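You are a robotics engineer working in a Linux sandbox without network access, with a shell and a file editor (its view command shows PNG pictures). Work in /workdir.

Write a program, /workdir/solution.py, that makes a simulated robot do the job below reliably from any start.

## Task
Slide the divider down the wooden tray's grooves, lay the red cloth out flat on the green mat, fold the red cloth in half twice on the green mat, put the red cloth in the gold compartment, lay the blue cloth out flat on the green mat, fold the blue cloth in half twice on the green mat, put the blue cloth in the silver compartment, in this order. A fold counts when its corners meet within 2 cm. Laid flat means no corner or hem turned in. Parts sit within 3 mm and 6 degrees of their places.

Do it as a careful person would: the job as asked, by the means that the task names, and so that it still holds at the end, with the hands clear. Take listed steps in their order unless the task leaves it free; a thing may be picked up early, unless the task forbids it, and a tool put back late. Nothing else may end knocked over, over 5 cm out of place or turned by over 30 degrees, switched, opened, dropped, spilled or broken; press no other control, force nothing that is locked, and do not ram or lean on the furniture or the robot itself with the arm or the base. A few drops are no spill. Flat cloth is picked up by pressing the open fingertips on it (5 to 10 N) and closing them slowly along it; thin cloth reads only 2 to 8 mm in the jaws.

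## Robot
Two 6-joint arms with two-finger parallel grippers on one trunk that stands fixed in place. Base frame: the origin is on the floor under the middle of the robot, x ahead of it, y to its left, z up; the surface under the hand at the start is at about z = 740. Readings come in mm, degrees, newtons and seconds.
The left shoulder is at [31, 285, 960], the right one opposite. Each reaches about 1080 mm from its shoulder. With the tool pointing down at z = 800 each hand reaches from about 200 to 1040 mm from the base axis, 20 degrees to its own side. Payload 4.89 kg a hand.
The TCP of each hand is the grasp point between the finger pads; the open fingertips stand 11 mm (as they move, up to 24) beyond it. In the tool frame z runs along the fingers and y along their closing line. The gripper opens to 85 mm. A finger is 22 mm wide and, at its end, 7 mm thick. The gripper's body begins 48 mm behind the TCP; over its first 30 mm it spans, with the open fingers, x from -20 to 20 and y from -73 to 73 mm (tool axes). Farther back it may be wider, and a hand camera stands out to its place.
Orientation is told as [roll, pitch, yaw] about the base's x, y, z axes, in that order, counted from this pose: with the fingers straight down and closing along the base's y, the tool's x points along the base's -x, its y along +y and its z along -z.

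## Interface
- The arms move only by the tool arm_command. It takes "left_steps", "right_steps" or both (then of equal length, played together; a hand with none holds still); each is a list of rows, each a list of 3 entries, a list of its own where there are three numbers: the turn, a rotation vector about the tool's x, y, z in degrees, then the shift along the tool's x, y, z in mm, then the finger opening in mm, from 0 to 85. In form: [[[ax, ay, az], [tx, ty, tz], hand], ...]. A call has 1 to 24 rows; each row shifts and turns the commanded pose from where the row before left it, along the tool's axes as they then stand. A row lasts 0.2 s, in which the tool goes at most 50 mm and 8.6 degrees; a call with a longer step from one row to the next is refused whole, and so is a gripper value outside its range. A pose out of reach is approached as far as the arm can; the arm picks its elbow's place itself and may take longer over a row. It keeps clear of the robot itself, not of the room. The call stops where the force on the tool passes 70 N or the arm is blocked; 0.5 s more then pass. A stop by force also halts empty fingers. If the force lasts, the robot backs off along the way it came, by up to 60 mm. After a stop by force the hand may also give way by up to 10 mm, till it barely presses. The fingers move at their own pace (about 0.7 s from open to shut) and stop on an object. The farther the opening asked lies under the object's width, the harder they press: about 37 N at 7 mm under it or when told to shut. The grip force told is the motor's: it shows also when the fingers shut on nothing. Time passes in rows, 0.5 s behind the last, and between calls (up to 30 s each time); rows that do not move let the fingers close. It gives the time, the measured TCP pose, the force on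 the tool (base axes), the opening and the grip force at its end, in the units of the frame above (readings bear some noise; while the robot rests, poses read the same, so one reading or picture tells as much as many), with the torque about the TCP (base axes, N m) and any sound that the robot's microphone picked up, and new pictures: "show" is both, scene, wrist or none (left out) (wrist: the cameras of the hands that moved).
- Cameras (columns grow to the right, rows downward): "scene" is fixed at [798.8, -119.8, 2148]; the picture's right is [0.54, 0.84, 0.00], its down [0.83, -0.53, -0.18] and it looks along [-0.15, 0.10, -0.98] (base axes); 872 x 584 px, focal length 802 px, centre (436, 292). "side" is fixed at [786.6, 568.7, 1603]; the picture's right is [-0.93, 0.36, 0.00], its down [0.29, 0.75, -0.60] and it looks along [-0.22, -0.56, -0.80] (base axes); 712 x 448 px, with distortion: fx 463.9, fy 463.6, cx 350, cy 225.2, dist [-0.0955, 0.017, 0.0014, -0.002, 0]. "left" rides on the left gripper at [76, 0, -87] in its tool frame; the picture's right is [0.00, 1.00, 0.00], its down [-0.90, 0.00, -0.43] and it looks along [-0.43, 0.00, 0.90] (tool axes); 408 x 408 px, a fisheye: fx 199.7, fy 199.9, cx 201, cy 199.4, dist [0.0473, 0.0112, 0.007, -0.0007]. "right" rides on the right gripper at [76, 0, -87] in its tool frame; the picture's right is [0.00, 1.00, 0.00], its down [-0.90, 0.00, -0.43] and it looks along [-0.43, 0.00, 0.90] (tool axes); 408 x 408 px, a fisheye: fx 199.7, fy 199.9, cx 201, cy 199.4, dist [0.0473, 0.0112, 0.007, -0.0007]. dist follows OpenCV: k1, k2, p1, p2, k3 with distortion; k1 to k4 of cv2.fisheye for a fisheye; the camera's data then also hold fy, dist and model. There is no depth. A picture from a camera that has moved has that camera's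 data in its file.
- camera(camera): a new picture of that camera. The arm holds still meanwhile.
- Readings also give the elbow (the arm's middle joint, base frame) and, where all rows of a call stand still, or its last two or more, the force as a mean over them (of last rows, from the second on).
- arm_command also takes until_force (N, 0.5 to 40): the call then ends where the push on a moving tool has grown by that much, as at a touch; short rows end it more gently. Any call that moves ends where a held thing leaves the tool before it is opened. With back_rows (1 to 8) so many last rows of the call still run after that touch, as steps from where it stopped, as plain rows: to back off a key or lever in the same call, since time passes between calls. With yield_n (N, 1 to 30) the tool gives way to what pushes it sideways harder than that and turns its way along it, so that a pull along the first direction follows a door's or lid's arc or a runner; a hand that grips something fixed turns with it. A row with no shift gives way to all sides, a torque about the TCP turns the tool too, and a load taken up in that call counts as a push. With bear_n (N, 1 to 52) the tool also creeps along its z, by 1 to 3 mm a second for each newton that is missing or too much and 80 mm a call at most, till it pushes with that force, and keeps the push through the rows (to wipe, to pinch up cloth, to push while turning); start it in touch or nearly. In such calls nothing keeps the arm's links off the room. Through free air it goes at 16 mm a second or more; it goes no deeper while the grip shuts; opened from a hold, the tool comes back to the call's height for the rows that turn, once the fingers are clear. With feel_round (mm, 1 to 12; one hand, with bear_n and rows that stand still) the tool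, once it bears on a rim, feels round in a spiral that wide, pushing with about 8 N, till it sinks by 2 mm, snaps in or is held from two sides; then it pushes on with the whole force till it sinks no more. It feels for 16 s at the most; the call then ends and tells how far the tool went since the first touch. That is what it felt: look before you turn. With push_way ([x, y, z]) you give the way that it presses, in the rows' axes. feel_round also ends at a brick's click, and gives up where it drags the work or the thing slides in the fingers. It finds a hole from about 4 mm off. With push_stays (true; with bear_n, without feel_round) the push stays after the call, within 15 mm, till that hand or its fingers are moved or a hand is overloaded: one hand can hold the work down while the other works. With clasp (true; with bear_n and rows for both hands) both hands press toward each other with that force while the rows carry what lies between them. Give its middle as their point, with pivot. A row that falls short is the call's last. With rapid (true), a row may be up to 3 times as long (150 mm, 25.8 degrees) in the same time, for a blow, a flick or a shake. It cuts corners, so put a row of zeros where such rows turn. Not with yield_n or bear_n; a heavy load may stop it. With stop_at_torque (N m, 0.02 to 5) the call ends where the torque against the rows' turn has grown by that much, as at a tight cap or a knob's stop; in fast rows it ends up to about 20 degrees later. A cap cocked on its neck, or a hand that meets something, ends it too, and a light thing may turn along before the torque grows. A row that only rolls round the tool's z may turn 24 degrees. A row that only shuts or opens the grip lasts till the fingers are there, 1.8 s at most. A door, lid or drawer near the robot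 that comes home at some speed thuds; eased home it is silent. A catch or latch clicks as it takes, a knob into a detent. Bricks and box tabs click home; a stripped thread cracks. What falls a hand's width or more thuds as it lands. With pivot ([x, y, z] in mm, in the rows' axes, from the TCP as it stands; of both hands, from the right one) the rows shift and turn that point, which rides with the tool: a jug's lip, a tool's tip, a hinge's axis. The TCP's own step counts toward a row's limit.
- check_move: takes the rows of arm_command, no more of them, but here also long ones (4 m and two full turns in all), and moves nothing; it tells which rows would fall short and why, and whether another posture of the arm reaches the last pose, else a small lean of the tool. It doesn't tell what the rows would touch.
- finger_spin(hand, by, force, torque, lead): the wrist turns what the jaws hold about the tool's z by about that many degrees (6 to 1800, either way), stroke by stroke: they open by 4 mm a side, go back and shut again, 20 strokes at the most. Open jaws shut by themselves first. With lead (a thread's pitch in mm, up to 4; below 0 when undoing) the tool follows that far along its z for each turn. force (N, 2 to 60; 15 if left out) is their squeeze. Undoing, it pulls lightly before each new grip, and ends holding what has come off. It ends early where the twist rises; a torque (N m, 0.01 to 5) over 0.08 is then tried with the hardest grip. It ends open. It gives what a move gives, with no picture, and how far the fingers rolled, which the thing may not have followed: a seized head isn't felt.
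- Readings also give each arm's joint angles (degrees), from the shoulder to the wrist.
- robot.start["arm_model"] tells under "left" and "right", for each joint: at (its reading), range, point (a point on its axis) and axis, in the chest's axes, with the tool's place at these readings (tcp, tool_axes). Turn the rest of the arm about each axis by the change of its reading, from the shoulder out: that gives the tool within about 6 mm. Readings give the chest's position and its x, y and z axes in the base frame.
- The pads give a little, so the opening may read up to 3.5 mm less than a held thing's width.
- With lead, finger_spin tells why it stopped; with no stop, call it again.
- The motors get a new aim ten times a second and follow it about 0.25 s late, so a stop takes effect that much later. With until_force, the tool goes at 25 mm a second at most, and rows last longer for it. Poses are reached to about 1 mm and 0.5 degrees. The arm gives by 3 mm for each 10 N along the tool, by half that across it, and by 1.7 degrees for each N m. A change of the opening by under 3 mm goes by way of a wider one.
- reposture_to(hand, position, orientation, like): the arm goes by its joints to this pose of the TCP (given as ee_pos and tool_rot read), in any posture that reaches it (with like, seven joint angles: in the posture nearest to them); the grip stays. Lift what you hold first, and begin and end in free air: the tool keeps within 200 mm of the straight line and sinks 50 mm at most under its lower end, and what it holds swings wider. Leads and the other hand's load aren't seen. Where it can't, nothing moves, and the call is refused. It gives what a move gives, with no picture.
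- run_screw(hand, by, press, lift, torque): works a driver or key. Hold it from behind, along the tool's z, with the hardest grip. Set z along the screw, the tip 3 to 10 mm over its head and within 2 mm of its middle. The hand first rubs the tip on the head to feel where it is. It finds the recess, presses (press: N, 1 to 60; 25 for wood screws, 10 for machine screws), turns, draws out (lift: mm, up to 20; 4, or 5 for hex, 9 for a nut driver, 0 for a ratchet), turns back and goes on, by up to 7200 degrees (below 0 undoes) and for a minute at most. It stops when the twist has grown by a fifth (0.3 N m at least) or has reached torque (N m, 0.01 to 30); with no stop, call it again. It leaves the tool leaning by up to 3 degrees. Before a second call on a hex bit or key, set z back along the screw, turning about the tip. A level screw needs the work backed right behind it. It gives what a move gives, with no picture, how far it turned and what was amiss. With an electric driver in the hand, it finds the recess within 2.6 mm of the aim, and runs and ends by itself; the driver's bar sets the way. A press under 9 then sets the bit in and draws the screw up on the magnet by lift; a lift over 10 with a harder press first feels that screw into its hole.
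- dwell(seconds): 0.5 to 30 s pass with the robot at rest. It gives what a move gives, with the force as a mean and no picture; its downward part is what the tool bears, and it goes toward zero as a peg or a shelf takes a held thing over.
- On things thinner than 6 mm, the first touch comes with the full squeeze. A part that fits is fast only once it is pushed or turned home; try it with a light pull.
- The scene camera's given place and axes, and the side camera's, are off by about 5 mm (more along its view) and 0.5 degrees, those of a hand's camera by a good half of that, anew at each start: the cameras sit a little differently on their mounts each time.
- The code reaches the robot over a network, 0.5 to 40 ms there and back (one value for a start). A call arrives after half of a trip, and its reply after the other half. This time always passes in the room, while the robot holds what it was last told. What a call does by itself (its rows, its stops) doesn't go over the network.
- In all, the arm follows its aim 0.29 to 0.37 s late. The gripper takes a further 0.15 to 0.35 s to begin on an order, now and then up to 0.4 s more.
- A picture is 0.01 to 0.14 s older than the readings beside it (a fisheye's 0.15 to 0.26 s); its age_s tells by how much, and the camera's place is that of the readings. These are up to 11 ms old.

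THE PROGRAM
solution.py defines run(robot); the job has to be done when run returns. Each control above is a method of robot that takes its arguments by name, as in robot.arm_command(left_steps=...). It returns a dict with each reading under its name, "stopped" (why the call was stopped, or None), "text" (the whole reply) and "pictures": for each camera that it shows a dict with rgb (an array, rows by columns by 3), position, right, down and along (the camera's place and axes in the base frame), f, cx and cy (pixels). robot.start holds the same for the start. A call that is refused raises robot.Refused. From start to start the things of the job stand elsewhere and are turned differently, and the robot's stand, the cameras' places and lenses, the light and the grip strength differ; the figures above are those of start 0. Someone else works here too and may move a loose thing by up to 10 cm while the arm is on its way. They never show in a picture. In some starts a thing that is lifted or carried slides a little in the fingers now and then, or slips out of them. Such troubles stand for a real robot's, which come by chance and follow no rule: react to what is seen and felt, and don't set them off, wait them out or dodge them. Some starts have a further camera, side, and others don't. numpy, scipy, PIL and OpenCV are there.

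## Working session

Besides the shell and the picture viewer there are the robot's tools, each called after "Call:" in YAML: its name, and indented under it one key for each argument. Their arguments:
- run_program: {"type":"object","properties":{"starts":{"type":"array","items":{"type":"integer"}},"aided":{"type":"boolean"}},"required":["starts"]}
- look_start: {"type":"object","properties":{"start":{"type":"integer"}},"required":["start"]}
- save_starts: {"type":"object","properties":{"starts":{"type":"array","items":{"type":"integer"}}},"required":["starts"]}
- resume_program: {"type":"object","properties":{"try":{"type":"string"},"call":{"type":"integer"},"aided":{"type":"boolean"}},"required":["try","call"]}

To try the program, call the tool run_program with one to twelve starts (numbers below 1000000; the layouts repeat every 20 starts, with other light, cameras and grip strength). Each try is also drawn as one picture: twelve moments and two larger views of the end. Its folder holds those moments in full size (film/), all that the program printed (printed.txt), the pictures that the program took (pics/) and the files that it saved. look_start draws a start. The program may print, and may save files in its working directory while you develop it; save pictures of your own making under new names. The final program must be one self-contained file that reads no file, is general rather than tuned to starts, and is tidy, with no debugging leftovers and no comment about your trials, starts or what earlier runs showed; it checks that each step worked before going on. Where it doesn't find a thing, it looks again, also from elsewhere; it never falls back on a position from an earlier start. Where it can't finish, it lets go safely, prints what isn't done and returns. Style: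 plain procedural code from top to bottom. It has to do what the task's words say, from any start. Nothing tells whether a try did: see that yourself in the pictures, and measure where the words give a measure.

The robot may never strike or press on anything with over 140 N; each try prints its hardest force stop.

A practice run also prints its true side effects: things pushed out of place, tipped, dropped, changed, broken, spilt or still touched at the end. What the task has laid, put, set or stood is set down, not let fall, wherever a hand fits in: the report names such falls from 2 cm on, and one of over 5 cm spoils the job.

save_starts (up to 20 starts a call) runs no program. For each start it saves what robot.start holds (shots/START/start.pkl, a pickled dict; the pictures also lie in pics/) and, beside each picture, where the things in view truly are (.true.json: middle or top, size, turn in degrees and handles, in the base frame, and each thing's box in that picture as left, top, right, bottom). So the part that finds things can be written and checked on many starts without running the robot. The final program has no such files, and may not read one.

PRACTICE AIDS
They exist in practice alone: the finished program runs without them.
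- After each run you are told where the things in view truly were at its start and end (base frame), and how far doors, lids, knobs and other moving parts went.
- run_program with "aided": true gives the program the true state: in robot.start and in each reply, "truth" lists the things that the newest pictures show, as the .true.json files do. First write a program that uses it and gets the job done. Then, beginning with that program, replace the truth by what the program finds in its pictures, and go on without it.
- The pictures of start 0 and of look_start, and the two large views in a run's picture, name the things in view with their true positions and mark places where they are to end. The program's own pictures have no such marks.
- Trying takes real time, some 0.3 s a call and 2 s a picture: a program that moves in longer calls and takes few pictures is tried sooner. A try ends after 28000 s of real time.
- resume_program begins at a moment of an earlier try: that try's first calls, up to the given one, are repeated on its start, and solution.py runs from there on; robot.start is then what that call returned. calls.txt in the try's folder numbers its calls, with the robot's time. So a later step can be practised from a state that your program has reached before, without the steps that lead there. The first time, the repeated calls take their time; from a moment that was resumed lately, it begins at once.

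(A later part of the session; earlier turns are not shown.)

```bash
cd /workdir/src; cat b_cloth.py | head -420
```

```text
# ---------------------------------------------------------------- seeing cloth

CLOTH = 254.0                   # side of a cloth
PINCH = 28.0                    # opening from which a ridge is gathered
MAT_HALF = np.array([175.0, 195.0])
STEEPEST = 0.4                  # least share of y in the line between the two hands


def nearest_patch(picture, colour, xy, half, height, within):
    patches = outlines(coloured(picture, top_view(picture, xy, half, height), colour), xy, 5000)
    patches = [patch for patch in patches if distance(patch.mean(0), xy) < within]
    return min(patches, key=lambda patch: distance(patch.mean(0), xy), default=None)


def cloth_in(picture, colour):
    outline = nearest_patch(picture, colour, state['mat'], 550, 15, 440)
    return None if outline is None else outline.mean(0)


def look_at_cloth(colour, xy, height=195.0, thickness=2.0, tag=''):
    """The outline of the cloth round xy, or None."""
    picture = view_from('left' if xy[1] > 150 else 'right', xy + [55, 0], height)
    outline = nearest_patch(picture, colour, xy, 280, thickness, 120)
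    keep(picture, xy, colour, outline, tag)  #dbg
    return outline


def find_cloth(colour, tag=''):
    """The cloth's outline, on the mat or wherever else it lies; or None."""
    outline = look_at_cloth(colour, state['mat'], tag=tag)
    for _ in range(3):
        rough = search(cloth_in, colour) if outline is None else None
        if rough is None:
            break
        outline = look_at_cloth(colour, rough, 170, tag='pile')
    return outline


def straight_run(outline, start, sign):
    """Index of the point up to which the outline runs straight on from a corner."""
    count = len(outline)
    length = 12
    while length < min(300, count // 2):
        part = outline[(start + sign * np.arange(3, length + 4)) % count]
        if np.abs((part - part[0]) @ across(unit(part[-1] - part[0]))).max() > 2.5 + 0.025 * length:
            break
        length += 4
    part = outline[(start + sign * np.arange(3, length)) % count]
    aside = across(unit(part[max(5, len(part) - 25)] - part[0]))
    reach = (part - part[0]) @ unit(part[-1] - part[0]) - 3 * np.abs((part - part[0]) @ aside)
    return (start + sign * (3 + np.argmax(reach))) % count


def find_corners(outline):
    """The outline's corners; the lower the doubt, the more one looks like a corner of the cloth itself."""
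    count = len(outline)
    before, after = outline - np.roll(outline, 12, 0), np.roll(outline, -12, 0) - outline
    bend = wrap(angle_of(after.T) - angle_of(before.T))
    corners = []
    for i in range(count):
        if bend[i] < min(40, bend.max()) or bend[i] < bend[np.arange(i - 10, i + 11) % count].max():
            continue
        a = fit_line(outline[np.arange(i - 26, i - 3) % count])
        b = fit_line(outline[np.arange(i + 4, i + 27) % count])
        inner = 180 - wrap(angle_of(b[1]) - angle_of(a[1]))
        tip = crossing(a, b) if 35 < inner < 145 else outline[i]
        blunt = distance(tip, outline[i])
        tip = tip if blunt <= 5 else outline[i]
        ends = [outline[straight_run(outline, i, sign)] for sign in (-1, 1)]
        shortest = min(distance(end, tip) for end in ends)
        doubt = (abs(inner - 90) / 12 + max(0, blunt - 2) / 1.5 + max(0, a[2] + b[2] - 1.2)
                 - min(shortest, 100) / 50)
        corners.append(dict(index=i, tip=tip, ends=ends, ways=[-a[1], b[1]], into=unit(b[1] - a[1]), doubt=doubt))
    return corners


def four_corners(outline):
    """Corners of a roughly four-sided outline, anticlockwise, and how far each side strays from straight."""
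    middle, way, _, _ = bounding_box(outline)
    ends = [np.argmax((outline - middle) @ turned(way, 45 + 90 * k)) for k in range(4)]
    sides = [np.roll(outline, -a, 0)[:(b - a) % len(outline) + 1] for a, b in zip(ends, ends[1:] + ends[:1])]
    if min(len(side) for side in sides) < 50:
        return outline[ends], np.full(4, 99.0)
    lines = [fit_line(side[6:-6]) for side in sides]
    corners = np.array([crossing(lines[k - 1], lines[k]) for k in range(4)])
    return corners, np.array([line[2] for line in lines])


def side_middles(corners):
    return (corners + np.roll(corners, -1, 0)) / 2


def measures(outline):
    """Width and length of a four-sided outline, its worst flaw and how far it is out of square, all in mm."""
    corners, strays = four_corners(outline)
    middles = side_middles(corners)
    width, length = sorted([distance(middles[0], middles[2]), distance(middles[1], middles[3])])
    blunt = [np.linalg.norm(outline - corner, axis=1).min() - 3 for corner in corners]
    askew = abs(distance(corners[0], corners[2]) - distance(corners[1], corners[3]))
    log('MEASURES', width, length, 'stray', strays, 'blunt', np.array(blunt) + 3, 'askew', askew, 'sides', np.linalg.norm(corners - np.roll(corners, -1, 0), axis=1))  #dbg
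    return width, length, max(*strays, *blunt), askew


def nearest(outline, xy):
    return outline[np.argmin(np.linalg.norm(outline - xy, axis=1))]


def unevenness(outline):
    """How far a spread cloth falls short of its full square, in mm; a blunt corner weighs more than a wrinkle."""
    if coverage(outline) < 0.88:
        return np.inf
    corners, strays = four_corners(outline)
    blunt = [distance(corner, nearest(outline, corner)) for corner in corners]
    spans = [distance(*(nearest(outline, corners[i] + (corners[j] - corners[i]) * share)
                        for i, j in ((k, k + 1), (k - 1, k - 2)))) for k in (0, 1) for share in (0.13, 0.5, 0.87)]
    askew = abs(distance(corners[0], corners[2]) - distance(corners[1], corners[3]))
    log('UNEVEN', 'blunt', np.array(blunt), 'stray', strays, 'short', CLOTH - 3 - np.array(spans), 'askew', askew)  #dbg
    return max(1.4 * max(blunt), 1.3 * max(strays), CLOTH - 3 - min(spans), askew / 2)


def edge_ahead(outline, xy, way):
    """Where a finger that goes from xy along way leaves the cloth."""
    track = (outline - xy)[np.abs((outline - xy) @ across(way)) < HALF_FINGER] @ way
    return xy + way * np.percentile(track[track > 0], 75)


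def coverage(outline):
    return area(outline) / CLOTH**2


def on_mat(outline):
    return (np.abs(outline - state['mat']) < MAT_HALF).all()


def is_halved(outline):
    width, length, flaw, askew = measures(outline)
    return 116 < width < 138 and 240 < length < 262 and flaw < 11 and askew < 16


def is_quartered(outline):
    width, length, flaw, askew = measures(outline)
    return 105 < width and length < 150 and flaw < 16 and askew < 25


# ---------------------------------------------------------------- gripping cloth

def tip_pose(xy, height, axes, opening):
    """Waypoint with the fingertips this high over the mat."""
    return at(xy, state['z'] + height + HALF_FINGER * abs(axes[2, 0])) - axes[:, 2] * TIP, axes, opening


def tip_of(hand):
    return (place_of(hand) + axes_of(hand)[:, 2] * TIP)[:2]


def bear(hands, force, **options):
    return move({h: [(None, None, None)] * 2 for h in hands}, bear_n=force, **options)


def lift_off(hands):
    move({h: [shifted(h, z=15), shifted(h, z=100)] for h in hands})


def touch(spots, opening, force):
    """Sets the fingertips down on spots, given as {hand: (xy, axes)}, and presses. True once they all bear."""
    if settle({h: [tip_pose(xy - axes[:2, 2] * 60, 110, axes, opening), tip_pose(xy, 45, axes, opening)]
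               for h, (xy, axes) in spots.items()}):
        lift_off(spots)
        return False
    if not move({h: [tip_pose(xy, height, axes, opening) for height in (12, 4)] for h, (xy, axes) in spots.items()}):
        for _ in range(4):
            bear(spots, force)
            if min(state['reply'][h + '_wrist_force'][2] for h in spots) > 0.5 * force:
                return True
    lift_off(spots)
    return False


def holds(hands, least=0.8):
    return all(state['grip'][h] == 0 and opening_of(h) > least for h in hands)


def squeeze(hands):
    """Shuts the fingers anew where they have come to rest with little force."""
    for wider in (4.5, 6, 7.5):
        weak = [h for h in hands if holds([h]) and state['reply'][h + '_gripper_force'] < 13]
        if weak:
            before = [(opening_of(h), state['reply'][h + '_gripper_force']) for h in weak]  #dbg
            move({h: [(None, None, max(wider, opening_of(h) - 1))] for h in weak}, rest=1)
            move({h: [(None, None, 0)] for h in weak}, rest=1)
            log('SQUEEZE', wider, before, [(opening_of(h), state['reply'][h + '_gripper_force']) for h in weak])  #dbg


def pinch(spots, opening, force=7, pinned=(0, 0)):
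    """Gathers a ridge of cloth between the fingers. The finger on the side of pinned stays where it is."""
    if not touch(spots, opening, force):
        state['missed'] += [xy for xy, _ in spots.values()]
        log('PINCH', 'no touch')  #dbg
        return False
    log('MOMENT', [(state['reply'][h + '_moment'], state['reply'][h + '_wrist_force']) for h in spots])  #dbg
    last = variant('last', 5.5, 12)
    stages = [*np.linspace(opening, last, round((opening - last) / 5.5) + 1)[1:], 0]
    move({h: [shifted(h, np.multiply(pinned, (opening - stage) / 2), opening=stage) for stage in stages]
          for h in spots}, rest=2, bear_n=force)
    if max(opening_of(h) for h in spots) > 3.2:
        move({h: [shifted(h, z=3)] for h in spots}, rest=3)
    squeeze(spots)
    log('PINCH', [opening_of(h) for h in spots], [round(state['reply'][h + '_gripper_force']) for h in spots])  #dbg
    state['missed'] += [spots[h][0] for h in spots if not holds([h])]
    return holds(spots)


def iron_out(hands, opening, outward=(0, 0), pull=0.0):
    """Lets go of ridges by smoothing them down, then draws the cloth outward by pull."""
    hands = [h for h in hands if state['grip'][h] == 0]
    if hands:
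        bear(hands, 4)
        move({h: [shifted(h, np.multiply(outward, stage / 2), opening=stage) for stage in np.linspace(0, opening, 7)[1:]]
              + [shifted(h, np.multiply(outward, opening / 2 + pull))] for h in hands}, step=7, rest=1, bear_n=4)
        lift_off(hands)


def misses_near(xy):
    return sum(distance(xy, spot) < 40 for spot in state['missed'])


def left_first(a, b):
    return (a, b) if a[1] > b[1] else (b, a)


def side_by_side(a, b, leans=None, tilt=0.0):
    """Spots for both hands, closing across the line from b to a and leaning apart where they are close."""
    along = unit(a - b)
    if leans is None:
        leans = [np.clip((135 - distance(a, b)) / 4, 0, 18)] * 2
    turn = angle_of(along) - 90
    return {h: (xy, tilted(along, tilt) @ tilted(across(along), lean * SIDE[h]) @ down(turn - 90 * SIDE[h]))
            for h, xy, lean in zip(HANDS, (a, b), leans)}, turn


def carry(spots, stations, **options):
    """Moves both hands as a pair. A station is: middle, height, turn of the pair, span, tilt."""
    first_turn = angle_of(spots['left'][0] - spots['right'][0]) - 90
    ways = {h: [] for h in HANDS}
    for middle, height, turn, span, tilt in stations:
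        along = heading(90 + turn)
        for h in HANDS:
            axes = tilted(along, tilt) @ yawed(turn - first_turn) @ spots[h][1]
            ways[h].append(tip_pose(middle + SIDE[h] * along * span / 2, height, axes, None))
    return move(ways, **options)


def slide(a, b, shift, turn=0.0):
    """Presses on two points of the cloth and slides it over the mat."""
    spots, _ = side_by_side(*left_first(a, b))
    if touch(spots, 4, 5):
        arms = {h: place_of(h)[:2] - (a + b) / 2 for h in HANDS}
        move({h: [(place_of(h) + at(shift * part + turned(arm, turn * part) * (1 + part / 80) - arm, 0),
                   yawed(turn * part) @ axes_of(h), None) for part in (1 / 3, 2 / 3, 1)] for h, arm in arms.items()},
             step=9, rest=1, bear_n=5)
        lift_off(HANDS)


# ---------------------------------------------------------------- laying flat

def room_at(xy):
    """Distance from the tray's walls and its divider."""
    middle, way = state['tray']
    x, y = np.abs([(xy - middle) @ way, (xy - middle) @ across(way)])
    beyond = np.array([x, y]) - np.array(TRAY) / 2
    return np.linalg.norm(np.maximum(beyond, 0)) if beyond.max() > 0 else min(x, -beyond.max() - WALL)


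def best_grip(outline, corners):
    """Where one hand should take the cloth, and the way into the cloth from there."""
    middle = outline.mean(0)
    grips = [(c['tip'] + c['into'] * (28 + 10 * min(misses_near(c['tip']), 3)), c['into'],
              c['doubt'] - distance(c['tip'], middle) / 60 + 2 * misses_near(c['tip'])) for c in corners]
    grips += [(point + unit(middle - point) * 28, unit(middle - point), 6 + 2 * misses_near(point))
              for point in outline[::25]]
    return min(grips, key=lambda grip: grip[2] + 5 * max(0, 50 - room_at(grip[0]))
               + 6 * (distance(grip[0], state['dropped']) < 70) + state['dice'].uniform(0, state['tries'] / 2))[:2]


def shake_out(xy, into):
    """Hangs the cloth from one point, shakes it and draws it out across the mat."""
    hand = 'left' if xy[1] > state['mat'][1] else 'right'
    misses = misses_near(xy)
    yaw = wrap(angle_of(into) + 90 * (1 + misses % 2), 180, -30 * SIDE[hand])
    opening = PINCH + 4 + (8 * min(misses, 3) if room_at(xy) > 70 else 0)
    move({hand: [tip_pose(xy, 140, down(yaw), opening)], other(hand): [parked(other(hand))]})
    if not pinch({hand: (xy, down(yaw))}, opening):
        return iron_out([hand], opening)
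    way = unit([1, SIDE[hand]])
    turn = wrap(angle_of(-way) - angle_of(into))
    if abs(yaw + turn + 30 * SIDE[hand]) > 130:
        turn -= 180 * np.sign(turn)
    high, start, end = state['mat'] - way * 90, state['mat'] - way * 165, state['mat'] + way * 150
    axes = down(yaw + turn)
    move({hand: [tip_pose(xy, 140, down(yaw), 0), tip_pose((xy + high) / 2, 320, down(yaw + turn / 2), 0),
                 tip_pose(high, 370, axes, 0)]})
    if holds([hand]):
        move({hand: [shifted(hand, z=40), shifted(hand, z=-30)] * 2 + [shifted(hand)]}, step=150, rapid=True)
    move({hand: [tip_pose(start, 320, axes, 0), tip_pose(end - way * 30, 26, axes, 0), tip_pose(end, 8, axes, 0)]},
         step=40)
    iron_out([hand], opening + 6)
    state.update(missed=[], dropped=end)


def best_hem(outline, corners):
    """The most promising piece of hem for two hands: its ends, the left one first, and the way into the cloth."""
    best, best_score = None, 0
    for corner in corners:
        for k in (0, 1):
            ends = [(corner['ends'][k], None)]
            ends += [(c['tip'], c) for c in corners if c is not corner and c['doubt'] < 2.5
                     and (c['index'] - corner['index']) * (2 * k - 1) % len(outline) < 1.2 * CLOTH]
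            for end, second in ends:
                length = distance(end, corner['tip'])
                if corner['doubt'] > 1.5 + 3 * (coverage(outline) > 0.7) or not 105 < length < 1.05 * CLOTH:
                    continue
                along = unit(end - corner['tip'])
                steep = abs(along[1]) < STEEPEST
                if along @ corner['ways'][k] < 0.8 or (second and -along @ second['ways'][1 - k] < 0.8):
                    continue
                if (steep and coverage(outline) < 0.5) or min(room_at(end), room_at(corner['tip'])) < 30:
                    continue
                score = (length / 60 - corner['doubt'] + 3 * (coverage(outline) > 0.7) - 1.2 * steep
                         + (0.5 - second['doubt'] + np.clip((length - 200) / 12, 0, 4.2) if second else 0)
                         - 3.5 * (misses_near(end) + misses_near(corner['tip']))
                         + state['dice'].uniform(-1, 1) * state['tries'] / 10)
                if score > best_score:
                    pair = left_first(corner['tip'], end if second else end - along * 6)
                    best, best_score = (*pair, across(along) * (2 * k - 1)), score
    return best


def bring_round(outline, turn):
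    """Turns the cloth where it lies and slides it to the middle of the mat."""
    middle, along = outline.mean(0), heading(90 - turn / 2)
    aside = np.abs((outline - middle) @ across(along))
    a, b = (outline[np.argmax((outline - middle) @ way - 2 * aside)] - way * 26 for way in (along, -along))
    log('ROUND', turn)  #dbg
    if distance(a, b) > 75:
        slide(a, b, state['mat'] - (a + b) / 2 - turned(bounding_box(outline)[0] - (a + b) / 2, turn), turn)


def lay_by_hem(a, b, inward):
    """Hangs the cloth from a hem with both hands and draws it down onto the mat. Returns the way it was drawn."""
    along = unit(a - b)
    opening = PINCH + 7 * min(2, misses_near(a) + misses_near(b))
    inset = inward * (8 + opening / 2)
    spots, turn = side_by_side(a + inset - along * 14, b + inset + along * 14)
    if not pinch(spots, opening):
        return iron_out(HANDS, opening)
    middle, span = (a + b) / 2 + inset, distance(a, b) - 29
    way = -turned(inward, -turn)
    hang = CLOTH - opening - 8
    end = state['mat'] + way * (CLOTH / 2 - opening + (35 if span > 0.75 * CLOTH else -8))
    start = end - way * (hang + 85)
    high = state['mat'] - way * 80
    top = hang + (25 if span > 0.75 * CLOTH else 75)
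    carry(spots, [(middle, 40, turn, span, 0), (middle, 110, turn, span, 0),
                  ((middle + high) / 2, top, turn / 2, span, 0), (high, top, 0, span, 0)], rest=1)
    if distance(a, b) < CLOTH - 8 and holds(HANDS):
        carry(spots, [(high, top, 0, 1.1 * CLOTH, 0)], until_force=3)
        span = distance(tip_of('left'), tip_of('right')) - 4
        log('SPAN', span, 'from', distance(a, b) - 29)  #dbg
    carry(spots, [(start, top, 0, span, 0), (start, hang + 18, 0, span, 0), (start + way * 45, hang - 5, 0, span, 0),
                  (end - way * 20, 45, 0, span, 0), (end + way * 8, 24, 0, span, 0)], step=35, rest=1)
    carry(spots, [(end - way * 8, 6, 0, span, 0)], step=10)
    iron_out(HANDS, opening, way, variant('pull', 0, 12))
    state.update(missed=[], dropped=end)
    return way


def smooth(outline, drawn):
    """Draws the cloth back by the two corners that trailed, which rolls out the hem that led."""
    corners, strays = four_corners(outline)
    k = np.argmin(side_middles(corners) @ drawn)
    a, b = corners[k], corners[(k + 1) % 4]
    along, inward = unit(b - a), across(unit(b - a))
    length = min(75, MAT_HALF[0] - 8 - max(abs(corner[0] - state['mat'][0]) for corner in (a, b)))
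    if coverage(outline) < 0.78 or strays[k] > 10 or length < 20:
        return False
    log('SMOOTH', length)  #dbg
    slide(a + inward * 10 + along * 14, b + inward * 10 - along * 14, -inward * length)
    return True


def lay_flat(colour):
    """Works the cloth until it lies flat on the mat; returns its outline, or None."""
    state.update(missed=[], dropped=np.zeros(2))
    drawn, allowed = None, 8.0
    for state['tries'] in range(40):
        budget()  #dbg
        outline = find_cloth(colour, tag='it%d' % state['tries'])
        if outline is None:
            return None
        flaw = unevenness(outline)
        log('FLAW', 99 if flaw > 99 else flaw, coverage(outline))  #dbg
        if drawn is not None and flaw > 5 and smooth(outline, drawn):
            drawn = None
        elif flaw < allowed:
            if on_mat(outline):
                return outline
            drawn = bring_round(outline, -wrap(angle_of(bounding_box(outline)[1]), 90))
        else:
            allowed = min(allowed + 1.0 * (flaw < 40), 13)
            corners = find_corners(outline)
            hem = best_hem(outline, corners) if distance(outline.mean(0), state['mat']) < 160 else None
            log('HEM', hem)  #dbg
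            if hem is None:
                drawn = shake_out(*best_grip(outline, corners))
            elif abs(hem[2][0]) < STEEPEST:
                drawn = bring_round(outline, wrap(45 * np.sign(hem[2][1]) - angle_of(hem[2])))
            else:
                drawn = lay_by_hem(*hem)
```

```bash
cd /workdir/src; cat b_cloth.py | tail -n +421; cat z_run.py; cat dbg.py; cat e13.py
```

```text
    return None


# ---------------------------------------------------------------- folding and putting away

def cross_line(outline, along):
    """The middles of the two opposite sides of a four-sided outline, the one towards along first."""
    middles = side_middles(four_corners(outline)[0])
    k = np.argmax(middles @ along)
    return middles[k], middles[k - 2]


def fold(spots, opening, new_turn):
    """Lifts the pinched middle line so that both halves hang, and draws them down onto the mat."""
    a, b = (spots[h][0] for h in HANDS)
    middle, span, turn = (a + b) / 2, distance(a, b) - 1, angle_of(a - b) - 90
    way, hang = -heading(new_turn), (CLOTH - opening) / 2
    end = state['mat'] + way * (CLOTH / 4 - opening / 2)
    start = end - way * (hang + 75)
    carry(spots, [(middle, 40, turn, span, 0)], step=35, rest=new_turn == 0)
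    if new_turn == 0: film(HANDS, 'lifted'); save(snap('left'), 'lifted')  #dbg
    carry(spots, [(middle, hang + 20, turn, span, 0), (start, hang + 20, new_turn, span, 0)], step=35, rest=1)
    carry(spots, [(start + way * 45, hang - 3, new_turn, span, -8), (end - way * 30, 25, new_turn, span, -34),
                  (end, 11 + 3 * (new_turn == 0), new_turn, span, -38)], step=25, rest=1)
    move({h: [(None, None, 14), (None, None, 14), shifted(h, way * (opening / 2 + 8), 6),
              shifted(h, way * (opening / 2 + 31), 40), shifted(h, way * (opening / 2 + 31), 110)] for h in HANDS})


def fold_once(outline):
    """Halves the cloth, leaving the lower half a little wider so that a finger can reach it."""
    opening = 40
    a, b = cross_line(outline, heading(90))
    along = unit(a - b)
    aside = -across(along) * variant('shift1', 5, 8)
    spots, _ = side_by_side(a - along * 14 + aside, b + along * 14 + aside)
    if not pinch(spots, opening):
        return iron_out(HANDS, opening)
    fold(spots, opening, 45)


def fold_again(outline):
    """Halves the strip. The left hand leans, so that its fingertips bear on the margin of the lower layer."""
    opening = variant('opening2', 34, 42)
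    a, b = cross_line(outline, heading(45))
    along = unit(a - b)
    middle = (a + b) / 2 - across(along) * 2.5
    a, b = (np.mean([edge_ahead(outline, middle + across(along) * side * opening / 2, way) for side in (-1, 1)], 0)
            for way in (along, -along))
    lean = variant('lean', 20, 30)
    inset = variant('inset', 0, 3)
    spots, _ = side_by_side(a - along * (inset + HALF_FINGER * np.cos(np.radians(lean))), b + along * 13, (lean, 6))
    log('EDGE', a, along)  #dbg
    if not pinch(spots, opening):
        return iron_out(HANDS, opening)
    film(HANDS, 'pinched')  #dbg
    fold(spots, opening, 0)


def compartment(side):
    """Middle of the gold (-1) or silver (1) compartment."""
    middle, way = state['tray']
    return middle + side * way * (TRAY[0] / 4 - 2)


def stow(outline, side):
    """Takes the packet by its crease and draws it over the rim into a compartment. False if it stays on the mat."""
    opening = variant('opening3', 28, 34)
    near, far = cross_line(outline, heading(180))
    outward, depth = unit(near - far), distance(near, far)
    a, b = cross_line(outline, heading(90))
    a, b = (edge_ahead(outline, xy, outward) - outward * (opening / 2 - 3)
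            for xy in (a + unit(b - a) * 17, b + unit(a - b) * 15))
    spots, turn = side_by_side(a, b, (10, 10), -variant('tilt3', 3, 6))
    if not pinch(spots, opening, 8, -outward):
        return iron_out(HANDS, opening, outward)
    film(HANDS, 'crease')  #dbg
    middle, span, hang = (a + b) / 2 - outward * opening / 2, distance(a, b), depth - opening + 3
    top = hang + DIVIDER_TOP + 20
    carry(spots, [(middle - outward * 15, 40, turn, span, 0), (middle - outward * 55, hang + 20, turn, span, 0),
                  (middle - outward * 55, top, turn, span, 0)], step=30, rest=1)
    goal, turn = state['mat'], 0
    if holds(HANDS):
        goal, turn = compartment(side), wrap(angle_of(state['tray'][1]), 90)
    way = -heading(turn)
    if variant('path', 'rim', 'rim', 'plumb') == 'rim':
        stations = [(-115, top), (-70, hang + RIM - 22), (-5, 55)]
    else:
        stations = [(-62, top), (-62, hang + 12), (-35, hang - 12), (15, 35)]
    stations.append((hang - depth / 2 + 2, FLOOR + 12))
    carry(spots, [(goal + way * stations[0][0], top, turn, span, 0)], step=30, rest=2)
    state['aim'] = {h: measured(h) for h in HANDS}
    film(HANDS, 'over')  #dbg
    carry(spots, [(goal + way * run, height, turn, span, 0) for run, height in stations[1:]], step=16, rest=2)
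    move({h: [shifted(h, way * stage / 2, opening=stage) for stage in (10, 16, 22)] + [(None, None, None)] * 3
          + [shifted(h, way * 13, 10), shifted(h, way * 22, 32), shifted(h, way * 22, 120)] for h in HANDS})
    return True


def is_stowed(colour, side):
    goal = compartment(side)
    outline = look_at_cloth(colour, goal, 140, FLOOR + 8, tag='stowed')
    peek(goal + [55, 55], 25, 18)  #dbg
    return outline is not None and measures(outline)[1] < 150 and distance(bounding_box(outline)[0], goal) < 25


def fold_twice(colour, outline):
    """Returns the outline of the packet, or None if a fold has gone wrong."""
    fold_once(outline)
    outline = look_at_cloth(colour, state['mat'], 195, 3, tag='once')
    for _ in range(3):
        if outline is None or not is_halved(outline):
            break
        fold_again(outline)
        outline = look_at_cloth(colour, state['mat'], 195, 3, tag='after')
    if outline is not None and area(outline) < 22000:
        outline = look_at_cloth(colour, outline.mean(0), 140, 8, tag='again')
    return outline if outline is not None and is_quartered(outline) else None


def pack(colour, side):
    """Lays a cloth flat, folds it twice and puts it away; starts afresh whenever a step has gone wrong."""
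    for _ in range(6):
        outline = lay_flat(colour)
        if outline is None:
            return False
        outline = fold_twice(colour, outline)
        for _ in range(3):
            if outline is None or not is_quartered(outline):
                break
            peek(outline[np.argmax(outline @ [1, 1])], 35)  #dbg
            if stow(outline, side):
                if is_stowed(colour, side):
                    return True
                break
            outline = look_at_cloth(colour, outline.mean(0), 140, 8, tag='again')
    return False


def get_ready():
    """Finds the mat and the tray, and checks the hand cameras."""
    state['mat'] = search(mat_in)
    if state['mat'] is None:
        return False
    for hand in ('right', 'left'):
        calibrate(hand)
    feel_mat()
    return locate_tray()


def run(robot):
    begin(robot)
    steps = [('finding the mat and the tray', get_ready, ()),
             ('sliding the divider down its grooves', fit_divider, ()),
             ('folding the red cloth and putting it in the gold compartment', pack, ('red', -1)),
             ('folding the blue cloth and putting it in the silver compartment', pack, ('blue', 1))]
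    try:
        while steps and steps[0][1](*steps[0][2]):
            steps.pop(0)
    except robot.Refused as refusal:
        print('The robot refused a move:', refusal)
    except Exception:  #dbg
        log(traceback.format_exc())  #dbg
    let_go()
    for name, _, _ in steps:
        print('Not done:', name)
IDS = {(530.2, 182.0): 0, (530.0, 182.6): 1, (558.9, 203.3): 2, (680.9, 247.4): 3, (683.3, 234.6): 4, (526.0, 194.1): 5, (579.3, 181.5): 6, (397.5, 591.0): 7, (559.1, 234.7): 8, (583.7, 130.8): 9, (514.0, 223.3): 10, (542.5, 141.5): 11}  #dbg
def which(robot):  #dbg
    p = robot.start['left_ee_pos']  #dbg
    return IDS[min(IDS, key=lambda k: abs(k[0] - p[0]) + abs(k[1] - p[1]))]  #dbg
def truth(name):  #dbg
    return next((t for t in state['truth'] if t['name'] == name), None)  #dbg
def keep(picture, xy, colour, outline, tag, marks=()):  #dbg
    n = state['n'] = state.get('n', 0) + 1  #dbg
    t = truth(colour + ' cloth')  #dbg
    pickle.dump(dict(pic=picture, xy=xy, colour=colour, truth=t, tag=tag), open('v%02d.pkl' % n, 'wb'))  #dbg
    im = top_view(picture, xy, 280, 2)[:, :, ::-1].astype(np.uint8).copy()  #dbg
    for q in marks:  #dbg
        cv2.circle(im, tuple(int(v) for v in (q - xy + 280)[::-1]), 6, (0, 255, 255), 1)  #dbg
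    cv2.putText(im, '%s %s' % (tag, '%.0f' % (t['top_z'] - 741) if t else ''), (100, 92), 0, 1.0, (0, 255, 255), 2)  #dbg
    cv2.imwrite('v%02d.png' % n, im)  #dbg
    log('LOOK', n, tag, *(['area', area(outline), 'box', np.array(bounding_box(outline)[2:]), 'mid', bounding_box(outline)[0]] if outline is not None else []), *(['top', t['top_z']] if t else []))  #dbg
def film(hands, tag):  #dbg
    for h in hands:  #dbg
        pic = snap(h)  #dbg
        im = cv2.resize(pic['rgb'][140:270, 136:266, ::-1], (200, 200), interpolation=cv2.INTER_CUBIC)  #dbg
        im = (255 * (im / 255.0) ** 0.7).astype(np.uint8)  #dbg
        cv2.putText(im, '%s %s %.1f' % (h[0], tag, opening_of(h)), (2, 12), 0, 0.45, (0, 255, 255), 1)  #dbg
        n = state['c'] = state.get('c', 0) + 1  #dbg
        cv2.imwrite('c%02d_%s_%s.png' % (n, tag, h), im)  #dbg
def short(x):  #dbg
    if isinstance(x, (tuple, list)): return [short(y) for y in x]  #dbg
    return np.round(x, 3 if np.abs(x).max() <= 1 else 1).tolist() if isinstance(x, (np.ndarray, float, np.floating)) else x  #dbg
def save(picture, tag):  #dbg
    n = state['s'] = state.get('s', 0) + 1  #dbg
    pickle.dump(dict(pic=picture, z=state['z'], truth=state['truth']), open('s%02d_%s.pkl' % (n, tag), 'wb'))  #dbg
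def variant(name, *choices):  #dbg
    if 'rng' not in state: state['rng'] = np.random.default_rng(int(abs(sum(state['robot'].start['left_ee_pos']) + sum(state['robot'].start['right_ee_pos'])) * 1000))  #dbg
    c = choices[state['rng'].integers(len(choices))]  #dbg
    log('VARIANT', name, c)  #dbg
    return c  #dbg
def budget():  #dbg
    if state['reply']['clock'] > BUDGET: raise RuntimeError('budget')  #dbg
BUDGET = 500  #dbg
def peek(xy, direction, lean=32):  #dbg
    axes = tilted(across(heading(direction)), lean) @ down(direction - 180)  #dbg
    move({'left': [tip_pose(xy + heading(direction) * 12, 45 if lean > 20 else 70, axes, 85)], 'right': [parked('right')]}, rest=1)  #dbg
    pic = snap('left'); n = state['n']  #dbg
    u, v = project(pic, at(xy, state['z'] + 8)).astype(int)  #dbg
    im = cv2.resize(np.pad(pic['rgb'], ((120, 120), (120, 120), (0, 0)))[v + 40:v + 160, u + 40:u + 200, ::-1], None, fx=3, fy=3, interpolation=cv2.INTER_CUBIC)  #dbg
    cv2.imwrite('p%02d.png' % n, im)  #dbg
    move({'left': [shifted('left', z=80)]})  #dbg


def get_ready():
    """Finds the mat and the tray, and checks the hand cameras."""
    state['mat'] = search(mat_in)
    if state['mat'] is None:
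        return False
    for hand in ('right', 'left'):
        calibrate(hand)
    feel_mat()
    return locate_tray()


def run(robot):
    begin(robot)
    steps = [('finding the mat and the tray', get_ready, ()),
             ('folding the red cloth and putting it in the gold compartment', pack, ('red', -1)),
             ('folding the blue cloth and putting it in the silver compartment', pack, ('blue', 1))]
    try:
        while steps and steps[0][1](*steps[0][2]):
            steps.pop(0)
    except robot.Refused as refusal:
        print('The robot refused a move:', refusal)
    except Exception:  #dbg
        log(traceback.format_exc())  #dbg
    let_go()
    for name, _, _ in steps:
        print('Not done:', name)
```

```bash
cd /workdir; cat build.sh; cat src/c_tray.py; cat src/e15.py; ls; ls runs | tail -40
```

```text
#!/bin/bash
cd /workdir/src && cat a_base.py dbg.py "$@" > ../solution.py && python3 -m py_compile ../solution.py && echo built


# ---------------------------------------------------------------- mat, tray and divider

TRAY = (348.0, 176.0)
RIM, FLOOR, WALL = 39.0, 4.0, 6.0
DIVIDER = (163.0, 5.0, 46.0)
DIVIDER_TOP = 49.0              # as it stands in its block


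def mat_in(picture):
    patches = outlines(coloured(picture, top_view(picture, AHEAD, 550, 0), 'green'), AHEAD, 60000)
    return bounding_box(max(patches, key=area))[0] if patches else None


def feel_mat():
    """Touches the mat with the shut fingers to learn its height."""
    hand = 'left'
    move({hand: [(at(state['mat'], state['z'] + TIP + 40), None, 0)]}, rest=2)
    if move({hand: [shifted(hand, z=-70)]}, step=4, until_force=3):
        state['z'] = place_of(hand)[2] - TIP + 0.3 * state['reply'][hand + '_wrist_force'][2]
    log('MAT Z', state['z'])  #dbg
    move({hand: [shifted(hand, z=90)]})


def tray_in(picture):
    """Middle and long direction of the wooden frame that fits the tray best."""
    wood = coloured(picture, top_view(picture, AHEAD, 600, RIM / 2), 'wood').astype(np.float32)
    wood = cv2.resize(wood[:-1, :-1], (300, 300), interpolation=cv2.INTER_AREA)
    grid = np.dstack(np.meshgrid(*[np.arange(-220, 221, 4)] * 2, indexing='ij'))
    best, best_score = None, 0.4
    for turn in range(-90, 90, 3):
        way = heading(turn)
        out = np.maximum(np.abs(grid @ way) - TRAY[0] / 2, np.abs(grid @ across(way)) - TRAY[1] / 2) + WALL / 2
        frame, beside = np.abs(out) < 5, np.abs(np.abs(out) - 30) < 5
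        score = cv2.filter2D(wood, -1, frame / frame.sum() - beside / beside.sum(), borderType=cv2.BORDER_CONSTANT)
        if score.max() > best_score:
            cell = np.array(np.unravel_index(score.argmax(), score.shape))
            best, best_score = (AHEAD + 4 * cell - 598, way), score.max()
    log('TRAY SCORE', best_score)  #dbg
    return best


def wood_edge(picture, middle, outward, stations, reach, height):
    """The straight line at which wood ends, sought at stations along an edge through middle; or None."""
    steps = np.arange(-reach, reach, 0.25)
    view = plane_view(picture, middle, across(outward), stations, -steps, height)
    wood = coloured(picture, view, 'wood')
    change = np.linalg.norm(gaussian_filter1d(view, 2, axis=1, order=1), axis=2)
    points = []
    for station, is_wood, steep in zip(stations, wood, change):
        ends = np.nonzero(is_wood[:-1] & ~is_wood[1:])[0]
        ends = [end for end in ends if 6 < end < len(steps) - 8 and is_wood[end - 6:end].all()]
        if ends:
            k = ends[0] - 6 + np.argmax(steep[ends[0] - 6:ends[0] + 7])
            points.append(middle + station * across(outward) + steps[k] * outward)
    points = np.array(points)
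    for limit in (6, 3, 1.5, 0.8):
        if len(points) < 0.3 * len(stations):
            return None
        x, y, x0, y0 = cv2.fitLine(points.astype(np.float32), cv2.DIST_L1, 0, 0.01, 0.01).ravel()
        points = points[np.abs((points - [x0, y0]) @ across([x, y])) < limit]
    return fit_line(points) if len(points) > 1 else None


def measure_tray(picture, middle, way):
    """The tray's exact middle and direction from its rim, seen from above; or None."""
    for reach in (20, 6):
        lines = []
        for k in range(4):
            outward, half = turned(way, 90 * k), TRAY[1 - k % 2] / 2 - 12
            lines.append(wood_edge(picture, middle + outward * TRAY[k % 2] / 2, outward,
                                   np.arange(-half, half, 1.5), reach, RIM))
        if any(line is None for line in lines):
            return None
        a, b, c, d = [crossing(lines[k - 1], lines[k]) for k in range(4)]
        middle, way = crossing((a, c - a), (b, d - b)), unit(a + b - c - d)
    size = np.array([distance(a + b, c + d), distance(a + d, b + c)]) / 2
    log('TRAY', middle, angle_of(way), size)  #dbg
    return (middle, way) if np.abs(size / TRAY - 1).max() < 0.04 else None


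def read_labels(picture, middle, way):
    """1 if the gold compartment lies along way, -1 if against it, else None. GOLD is the stouter word."""
    slenderness = []
    for sign in (1, -1):
        grey = plane_view(picture, middle + sign * way * TRAY[0] / 4, way,
                          np.arange(-55.0, 55), np.arange(-66.0, 66), FLOOR)[..., 1]
        ink = np.argwhere(grey < 0.68 * cv2.dilate(cv2.blur(grey, (5, 5)), np.ones((21, 21))))
        if len(ink) < 150:
            return None
        extent = np.diff(np.percentile(ink, [2, 98], axis=0), axis=0)
        slenderness.append(extent.max() / extent.min())
    log('LABELS', slenderness)  #dbg
    return None if max(slenderness) < 1.12 * min(slenderness) else 1 if slenderness[0] < slenderness[1] else -1


def hand_yaw(way):
    """Yaw at which the left hand's fingers close across way."""
    return wrap(angle_of(way), 180, -80)


def locate_tray():
    """Finds the tray and keeps it with its direction from the gold to the silver compartment."""
    for height in (150, 190, 130):
        rough = search(tray_in)
        if rough is None:
            return False
        yaw = hand_yaw(across(rough[1]))
        picture = view_from('left', rough[0] + heading(yaw) * 50, height, yaw)
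        save(picture, 'tray')  #dbg
        tray = measure_tray(picture, *rough)
        gold = tray and read_labels(picture, *tray)
        if gold:
            state['tray'] = (tray[0], -gold * tray[1])
            return True
    return False


def divider_in(picture):
    """Rough middle and direction of the divider's top edge: the slim piece of wood nearest to the mat."""
    found = []
    wood = coloured(picture, top_view(picture, state['mat'], 480, DIVIDER_TOP), 'wood')
    for outline in outlines(wood, state['mat'], 500):
        hull = cv2.convexHull(outline.astype(np.float32))[:, 0].astype(float)
        spans = np.linalg.norm(hull[:, None] - hull, axis=2)
        a, b = hull[list(np.unravel_index(spans.argmax(), spans.shape))]
        if abs(spans.max() - DIVIDER[0]) < 30 and bounding_box(outline)[3] < 90:
            found.append(((a + b) / 2, unit(a - b)))
    found = [bar for bar in found if distance(bar[0], state['mat']) < 420]
    return min(found, key=lambda bar: distance(bar[0], state['mat']), default=None)


def measure_divider(picture, middle, way, stations, height):
    """Middle and direction of the divider's top edge, seen end-on from over the end that lies against way."""
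    sides = [wood_edge(picture, middle, sign * across(way), -sign * stations, 14, height) for sign in (1, -1)]
    if any(side is None for side in sides):
        return None
    way = unit(sum(side[1] * np.sign(side[1] @ way) for side in sides))
    a, b = [crossing(side, (middle, across(way))) for side in sides]
    middle = (a + b) / 2
    end = wood_edge(picture, middle - way * DIVIDER[0] / 2, -way, np.linspace(-1.2, 1.2, 7), 25, height)
    log('BAR', 'width', distance(a, b), 'end', end and end[0])  #dbg
    if end is None or not 3 < distance(a, b) < 12:
        return None
    return middle + way * ((end[0] - middle) @ way + DIVIDER[0] / 2), way


ENDS = np.r_[-76:-50, 50:76].astype(float)


def pick_divider():
    """Takes the standing divider by the middle of its top edge."""
    hand, aim = 'left', None
    for _ in range(8):
        aim = aim or search(divider_in)
        if aim is None:
            return False
        yaw = hand_yaw(aim[1])
        picture = view_from(hand, aim[0], DIVIDER_TOP + 60, yaw)
        save(picture, 'divider')  #dbg
        seen = measure_divider(picture, aim[0], heading(yaw), ENDS, DIVIDER_TOP)
        log('DIVIDER', seen and seen[0], seen and angle_of(seen[1]), *[(t['centre'], t['yaw']) for t in [truth('dark divider')] if t])  #dbg
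        if seen is None or distance(seen[0], aim[0]) > 4 or abs(seen[1] @ across(aim[1])) > 0.03:
            aim = seen or divider_in(picture)
            continue
        grasp = at(seen[0], state['z'] + DIVIDER_TOP)
        move({hand: [(grasp + [0, 0, 35], down(hand_yaw(seen[1])), 30)]})
        if not move({hand: [(grasp, None, None)]}, step=5, rest=2, until_force=8):
            move({hand: [(None, None, 10), (None, None, 0)]}, rest=2)
            if 1 < opening_of(hand) < 8:
                move({hand: [shifted(hand, z=20)]}, step=8)
                move({hand: [shifted(hand, z=35)]})
                if opening_of(hand) > 1:
                    return True
        move({hand: [(None, None, 30), shifted(hand, z=90)]})
        aim = None
    return False


def divider_pose(point, offset, height, yaw, pitch=0.0):
    """Waypoint that brings a point of the held divider, given in the tool frame, to offset and height."""
    axes = tilted(across(heading(yaw)), -pitch) @ down(yaw)
    return at(offset, state['z'] + height) - axes @ point, axes, None


def enter_grooves(middle, way):
    """Feels for the far groove with one corner of the divider, levels it and slides it down."""
    hand, yaw = 'left', hand_yaw(across(way))
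    along = heading(yaw)
    corner = np.array([DIVIDER[0] / 2, 0, DIVIDER[2] - 7])
    for aside in (0, 2.5, -2.5, 5, -5):
        wall = middle + way * aside - along * (TRAY[1] / 2 - WALL)
        for _ in range(2):
            settle({hand: [divider_pose(corner, wall + along * 4, RIM + 12, yaw, 5)]}, step=20)
        free = state['reply'][hand + '_wrist_force'][2]
        stopped = move({hand: [divider_pose(corner, wall + along * 4, RIM, yaw, 5)]}, step=3, rest=2, until_force=2.5)
        log('ENTER', aside, stopped is not None, state['reply'][hand + '_wrist_force'][2] - free)  #dbg
        if not stopped and state['reply'][hand + '_wrist_force'][2] < free + 2:
            break
    else:
        return
    move({hand: [divider_pose(corner, wall - along * 1.0, RIM, yaw, 5)]}, step=2, rest=1)
    level = [divider_pose(corner, wall - along * 1.5, RIM, yaw, pitch) for pitch in (4, 3, 2, 1, 0)]
    if not move({hand: level}, rest=1, until_force=6):
        move({hand: [divider_pose(corner, wall - along * 1.0, FLOOR + 1, yaw)]}, step=4, until_force=12)


def regrip_divider():
    """Stands the held divider on the mat and grips it afresh, so that it hangs level again."""
    hand, z = 'left', state['z'] + DIVIDER[2]
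    axes = down(hand_yaw(across(state['tray'][1])))
    move({hand: [(at(state['mat'], z + RIM + 22), axes, None), (at(state['mat'], z + 25), None, None)]}, step=35)
    move({hand: [(at(state['mat'], z - 8), None, None)]}, step=4, until_force=10)
    move({hand: [(None, None, 9)]}, rest=1)
    settle({hand: [(at(state['mat'], z), axes, None)]})
    move({hand: [(at(state['mat'], z), axes, None), (None, None, 0)]}, rest=2)
    move({hand: [shifted(hand, z=RIM + 22)]}, step=20)


def insert_divider():
    """Carries the held divider over the tray and slides it down the grooves to the floor."""
    hand, clear = 'left', state['z'] + RIM + DIVIDER[2] + 22
    for _ in range(4):
        middle, way = state['tray']
        move({hand: [(at(middle - way * 25, clear), down(hand_yaw(across(way))), None)]}, step=35, rest=3)
        picture = snap(hand)
        save(picture, 'hover')  #dbg
        tray = measure_tray(picture, middle, way)
        log('HELD', opening_of(hand), *[(t['centre'], t['yaw'], t['tilt']) for t in [truth('dark divider'), truth('wooden cloth tray')] if t])  #dbg
        if opening_of(hand) < 1:
            return False
        if tray is None:
            rough = tray_in(picture)
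            if rough is not None:
                state['tray'] = (rough[0], rough[1] * np.sign(rough[1] @ way))
            continue
        state['tray'] = tray
        enter_grooves(*tray)
        depth = place_of(hand)[2] - DIVIDER[2] - state['z'] - FLOOR
        log('DEPTH', depth)  #dbg
        if depth < 8:
            move({hand: [(None, None, 30)]}, rest=1)
            move({hand: [shifted(hand, z=60)]}, step=20)
            return True
        move({hand: [(at(place_of(hand), clear), None, None)]}, step=15)
        regrip_divider()
    return False


def divider_seated():
    """Checks that the divider stands across the tray's middle, and presses it home."""
    hand = 'left'
    middle, way = state['tray']
    yaw = hand_yaw(across(way))
    picture = view_from(hand, middle, 120, yaw)
    save(picture, 'seated')  #dbg
    state['tray'] = middle, way = measure_tray(picture, middle, way) or state['tray']
    bar = measure_divider(picture, middle, heading(yaw), np.arange(-62.0, 62), FLOOR + DIVIDER[2])
    if bar is None or abs((bar[0] - middle) @ way) > 3 or abs(bar[1] @ way) > 0.04:
        return False
    top = state['z'] + FLOOR + DIVIDER[2] + TIP
    move({hand: [(at(middle, top + 14), down(yaw + 90), 0)]}, rest=1)
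    touched = move({hand: [(at(middle, top - 9), None, None)]}, step=3, until_force=12)
    proud = place_of(hand)[2] - top
    log('PROUD', touched is not None, proud)  #dbg
    move({hand: [shifted(hand, z=60)]})
    return bool(touched) and proud < 2.5


def fit_divider():
    for _ in range(3):
        if pick_divider() and insert_divider() and divider_seated():
            return True
        let_go()
    return False


def get_ready():
    """Finds the mat and the tray, and checks the hand cameras."""
    state['mat'] = search(mat_in)
    if state['mat'] is None:
        return False
    for hand in ('right', 'left'):
        calibrate(hand)
    feel_mat()
    return locate_tray()


def run(robot):
    begin(robot)
    steps = [('finding the mat and the tray', get_ready, ()),
             ('sliding the divider down its grooves', lambda: fit_divider() or True, ()),
             ('folding the red cloth and putting it in the gold compartment', pack, ('red', -1)),
             ('folding the blue cloth and putting it in the silver compartment', pack, ('blue', 1))]
    try:
        while steps and steps[0][1](*steps[0][2]):
            steps.pop(0)
    except robot.Refused as refusal:
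        print('The robot refused a move:', refusal)
    except Exception:  #dbg
        log(traceback.format_exc())  #dbg
    let_go()
    for name, _, _ in steps:
        print('Not done:', name)
T.py
__pycache__
build.sh
cr.py
dev
fl.py
fo.py
gg.py
gs.py
hz.py
li.py
mock.py
mont.py
pics
pk.py
pl.py
pp.py
runs
shots
sl.py
solution.py
sq.py
src
st.py
start0
summ.py
tg.py
vm.py
014_start11
014_start2
014_start3
014_start4
014_start5
014_start6
014_start7
014_start8
014_start9
015_start0
015_start1
015_start10
015_start13
015_start2
015_start3
015_start4
015_start5
015_start6
015_start7
015_start8
015_start9
016_start0
016_start1
016_start10
016_start11
016_start2
016_start3
016_start4
016_start5
016_start6
016_start7
016_start8
016_start9
017_start0
017_start1
017_start2
018_start0
018_start1
018_start3
018_start4
```

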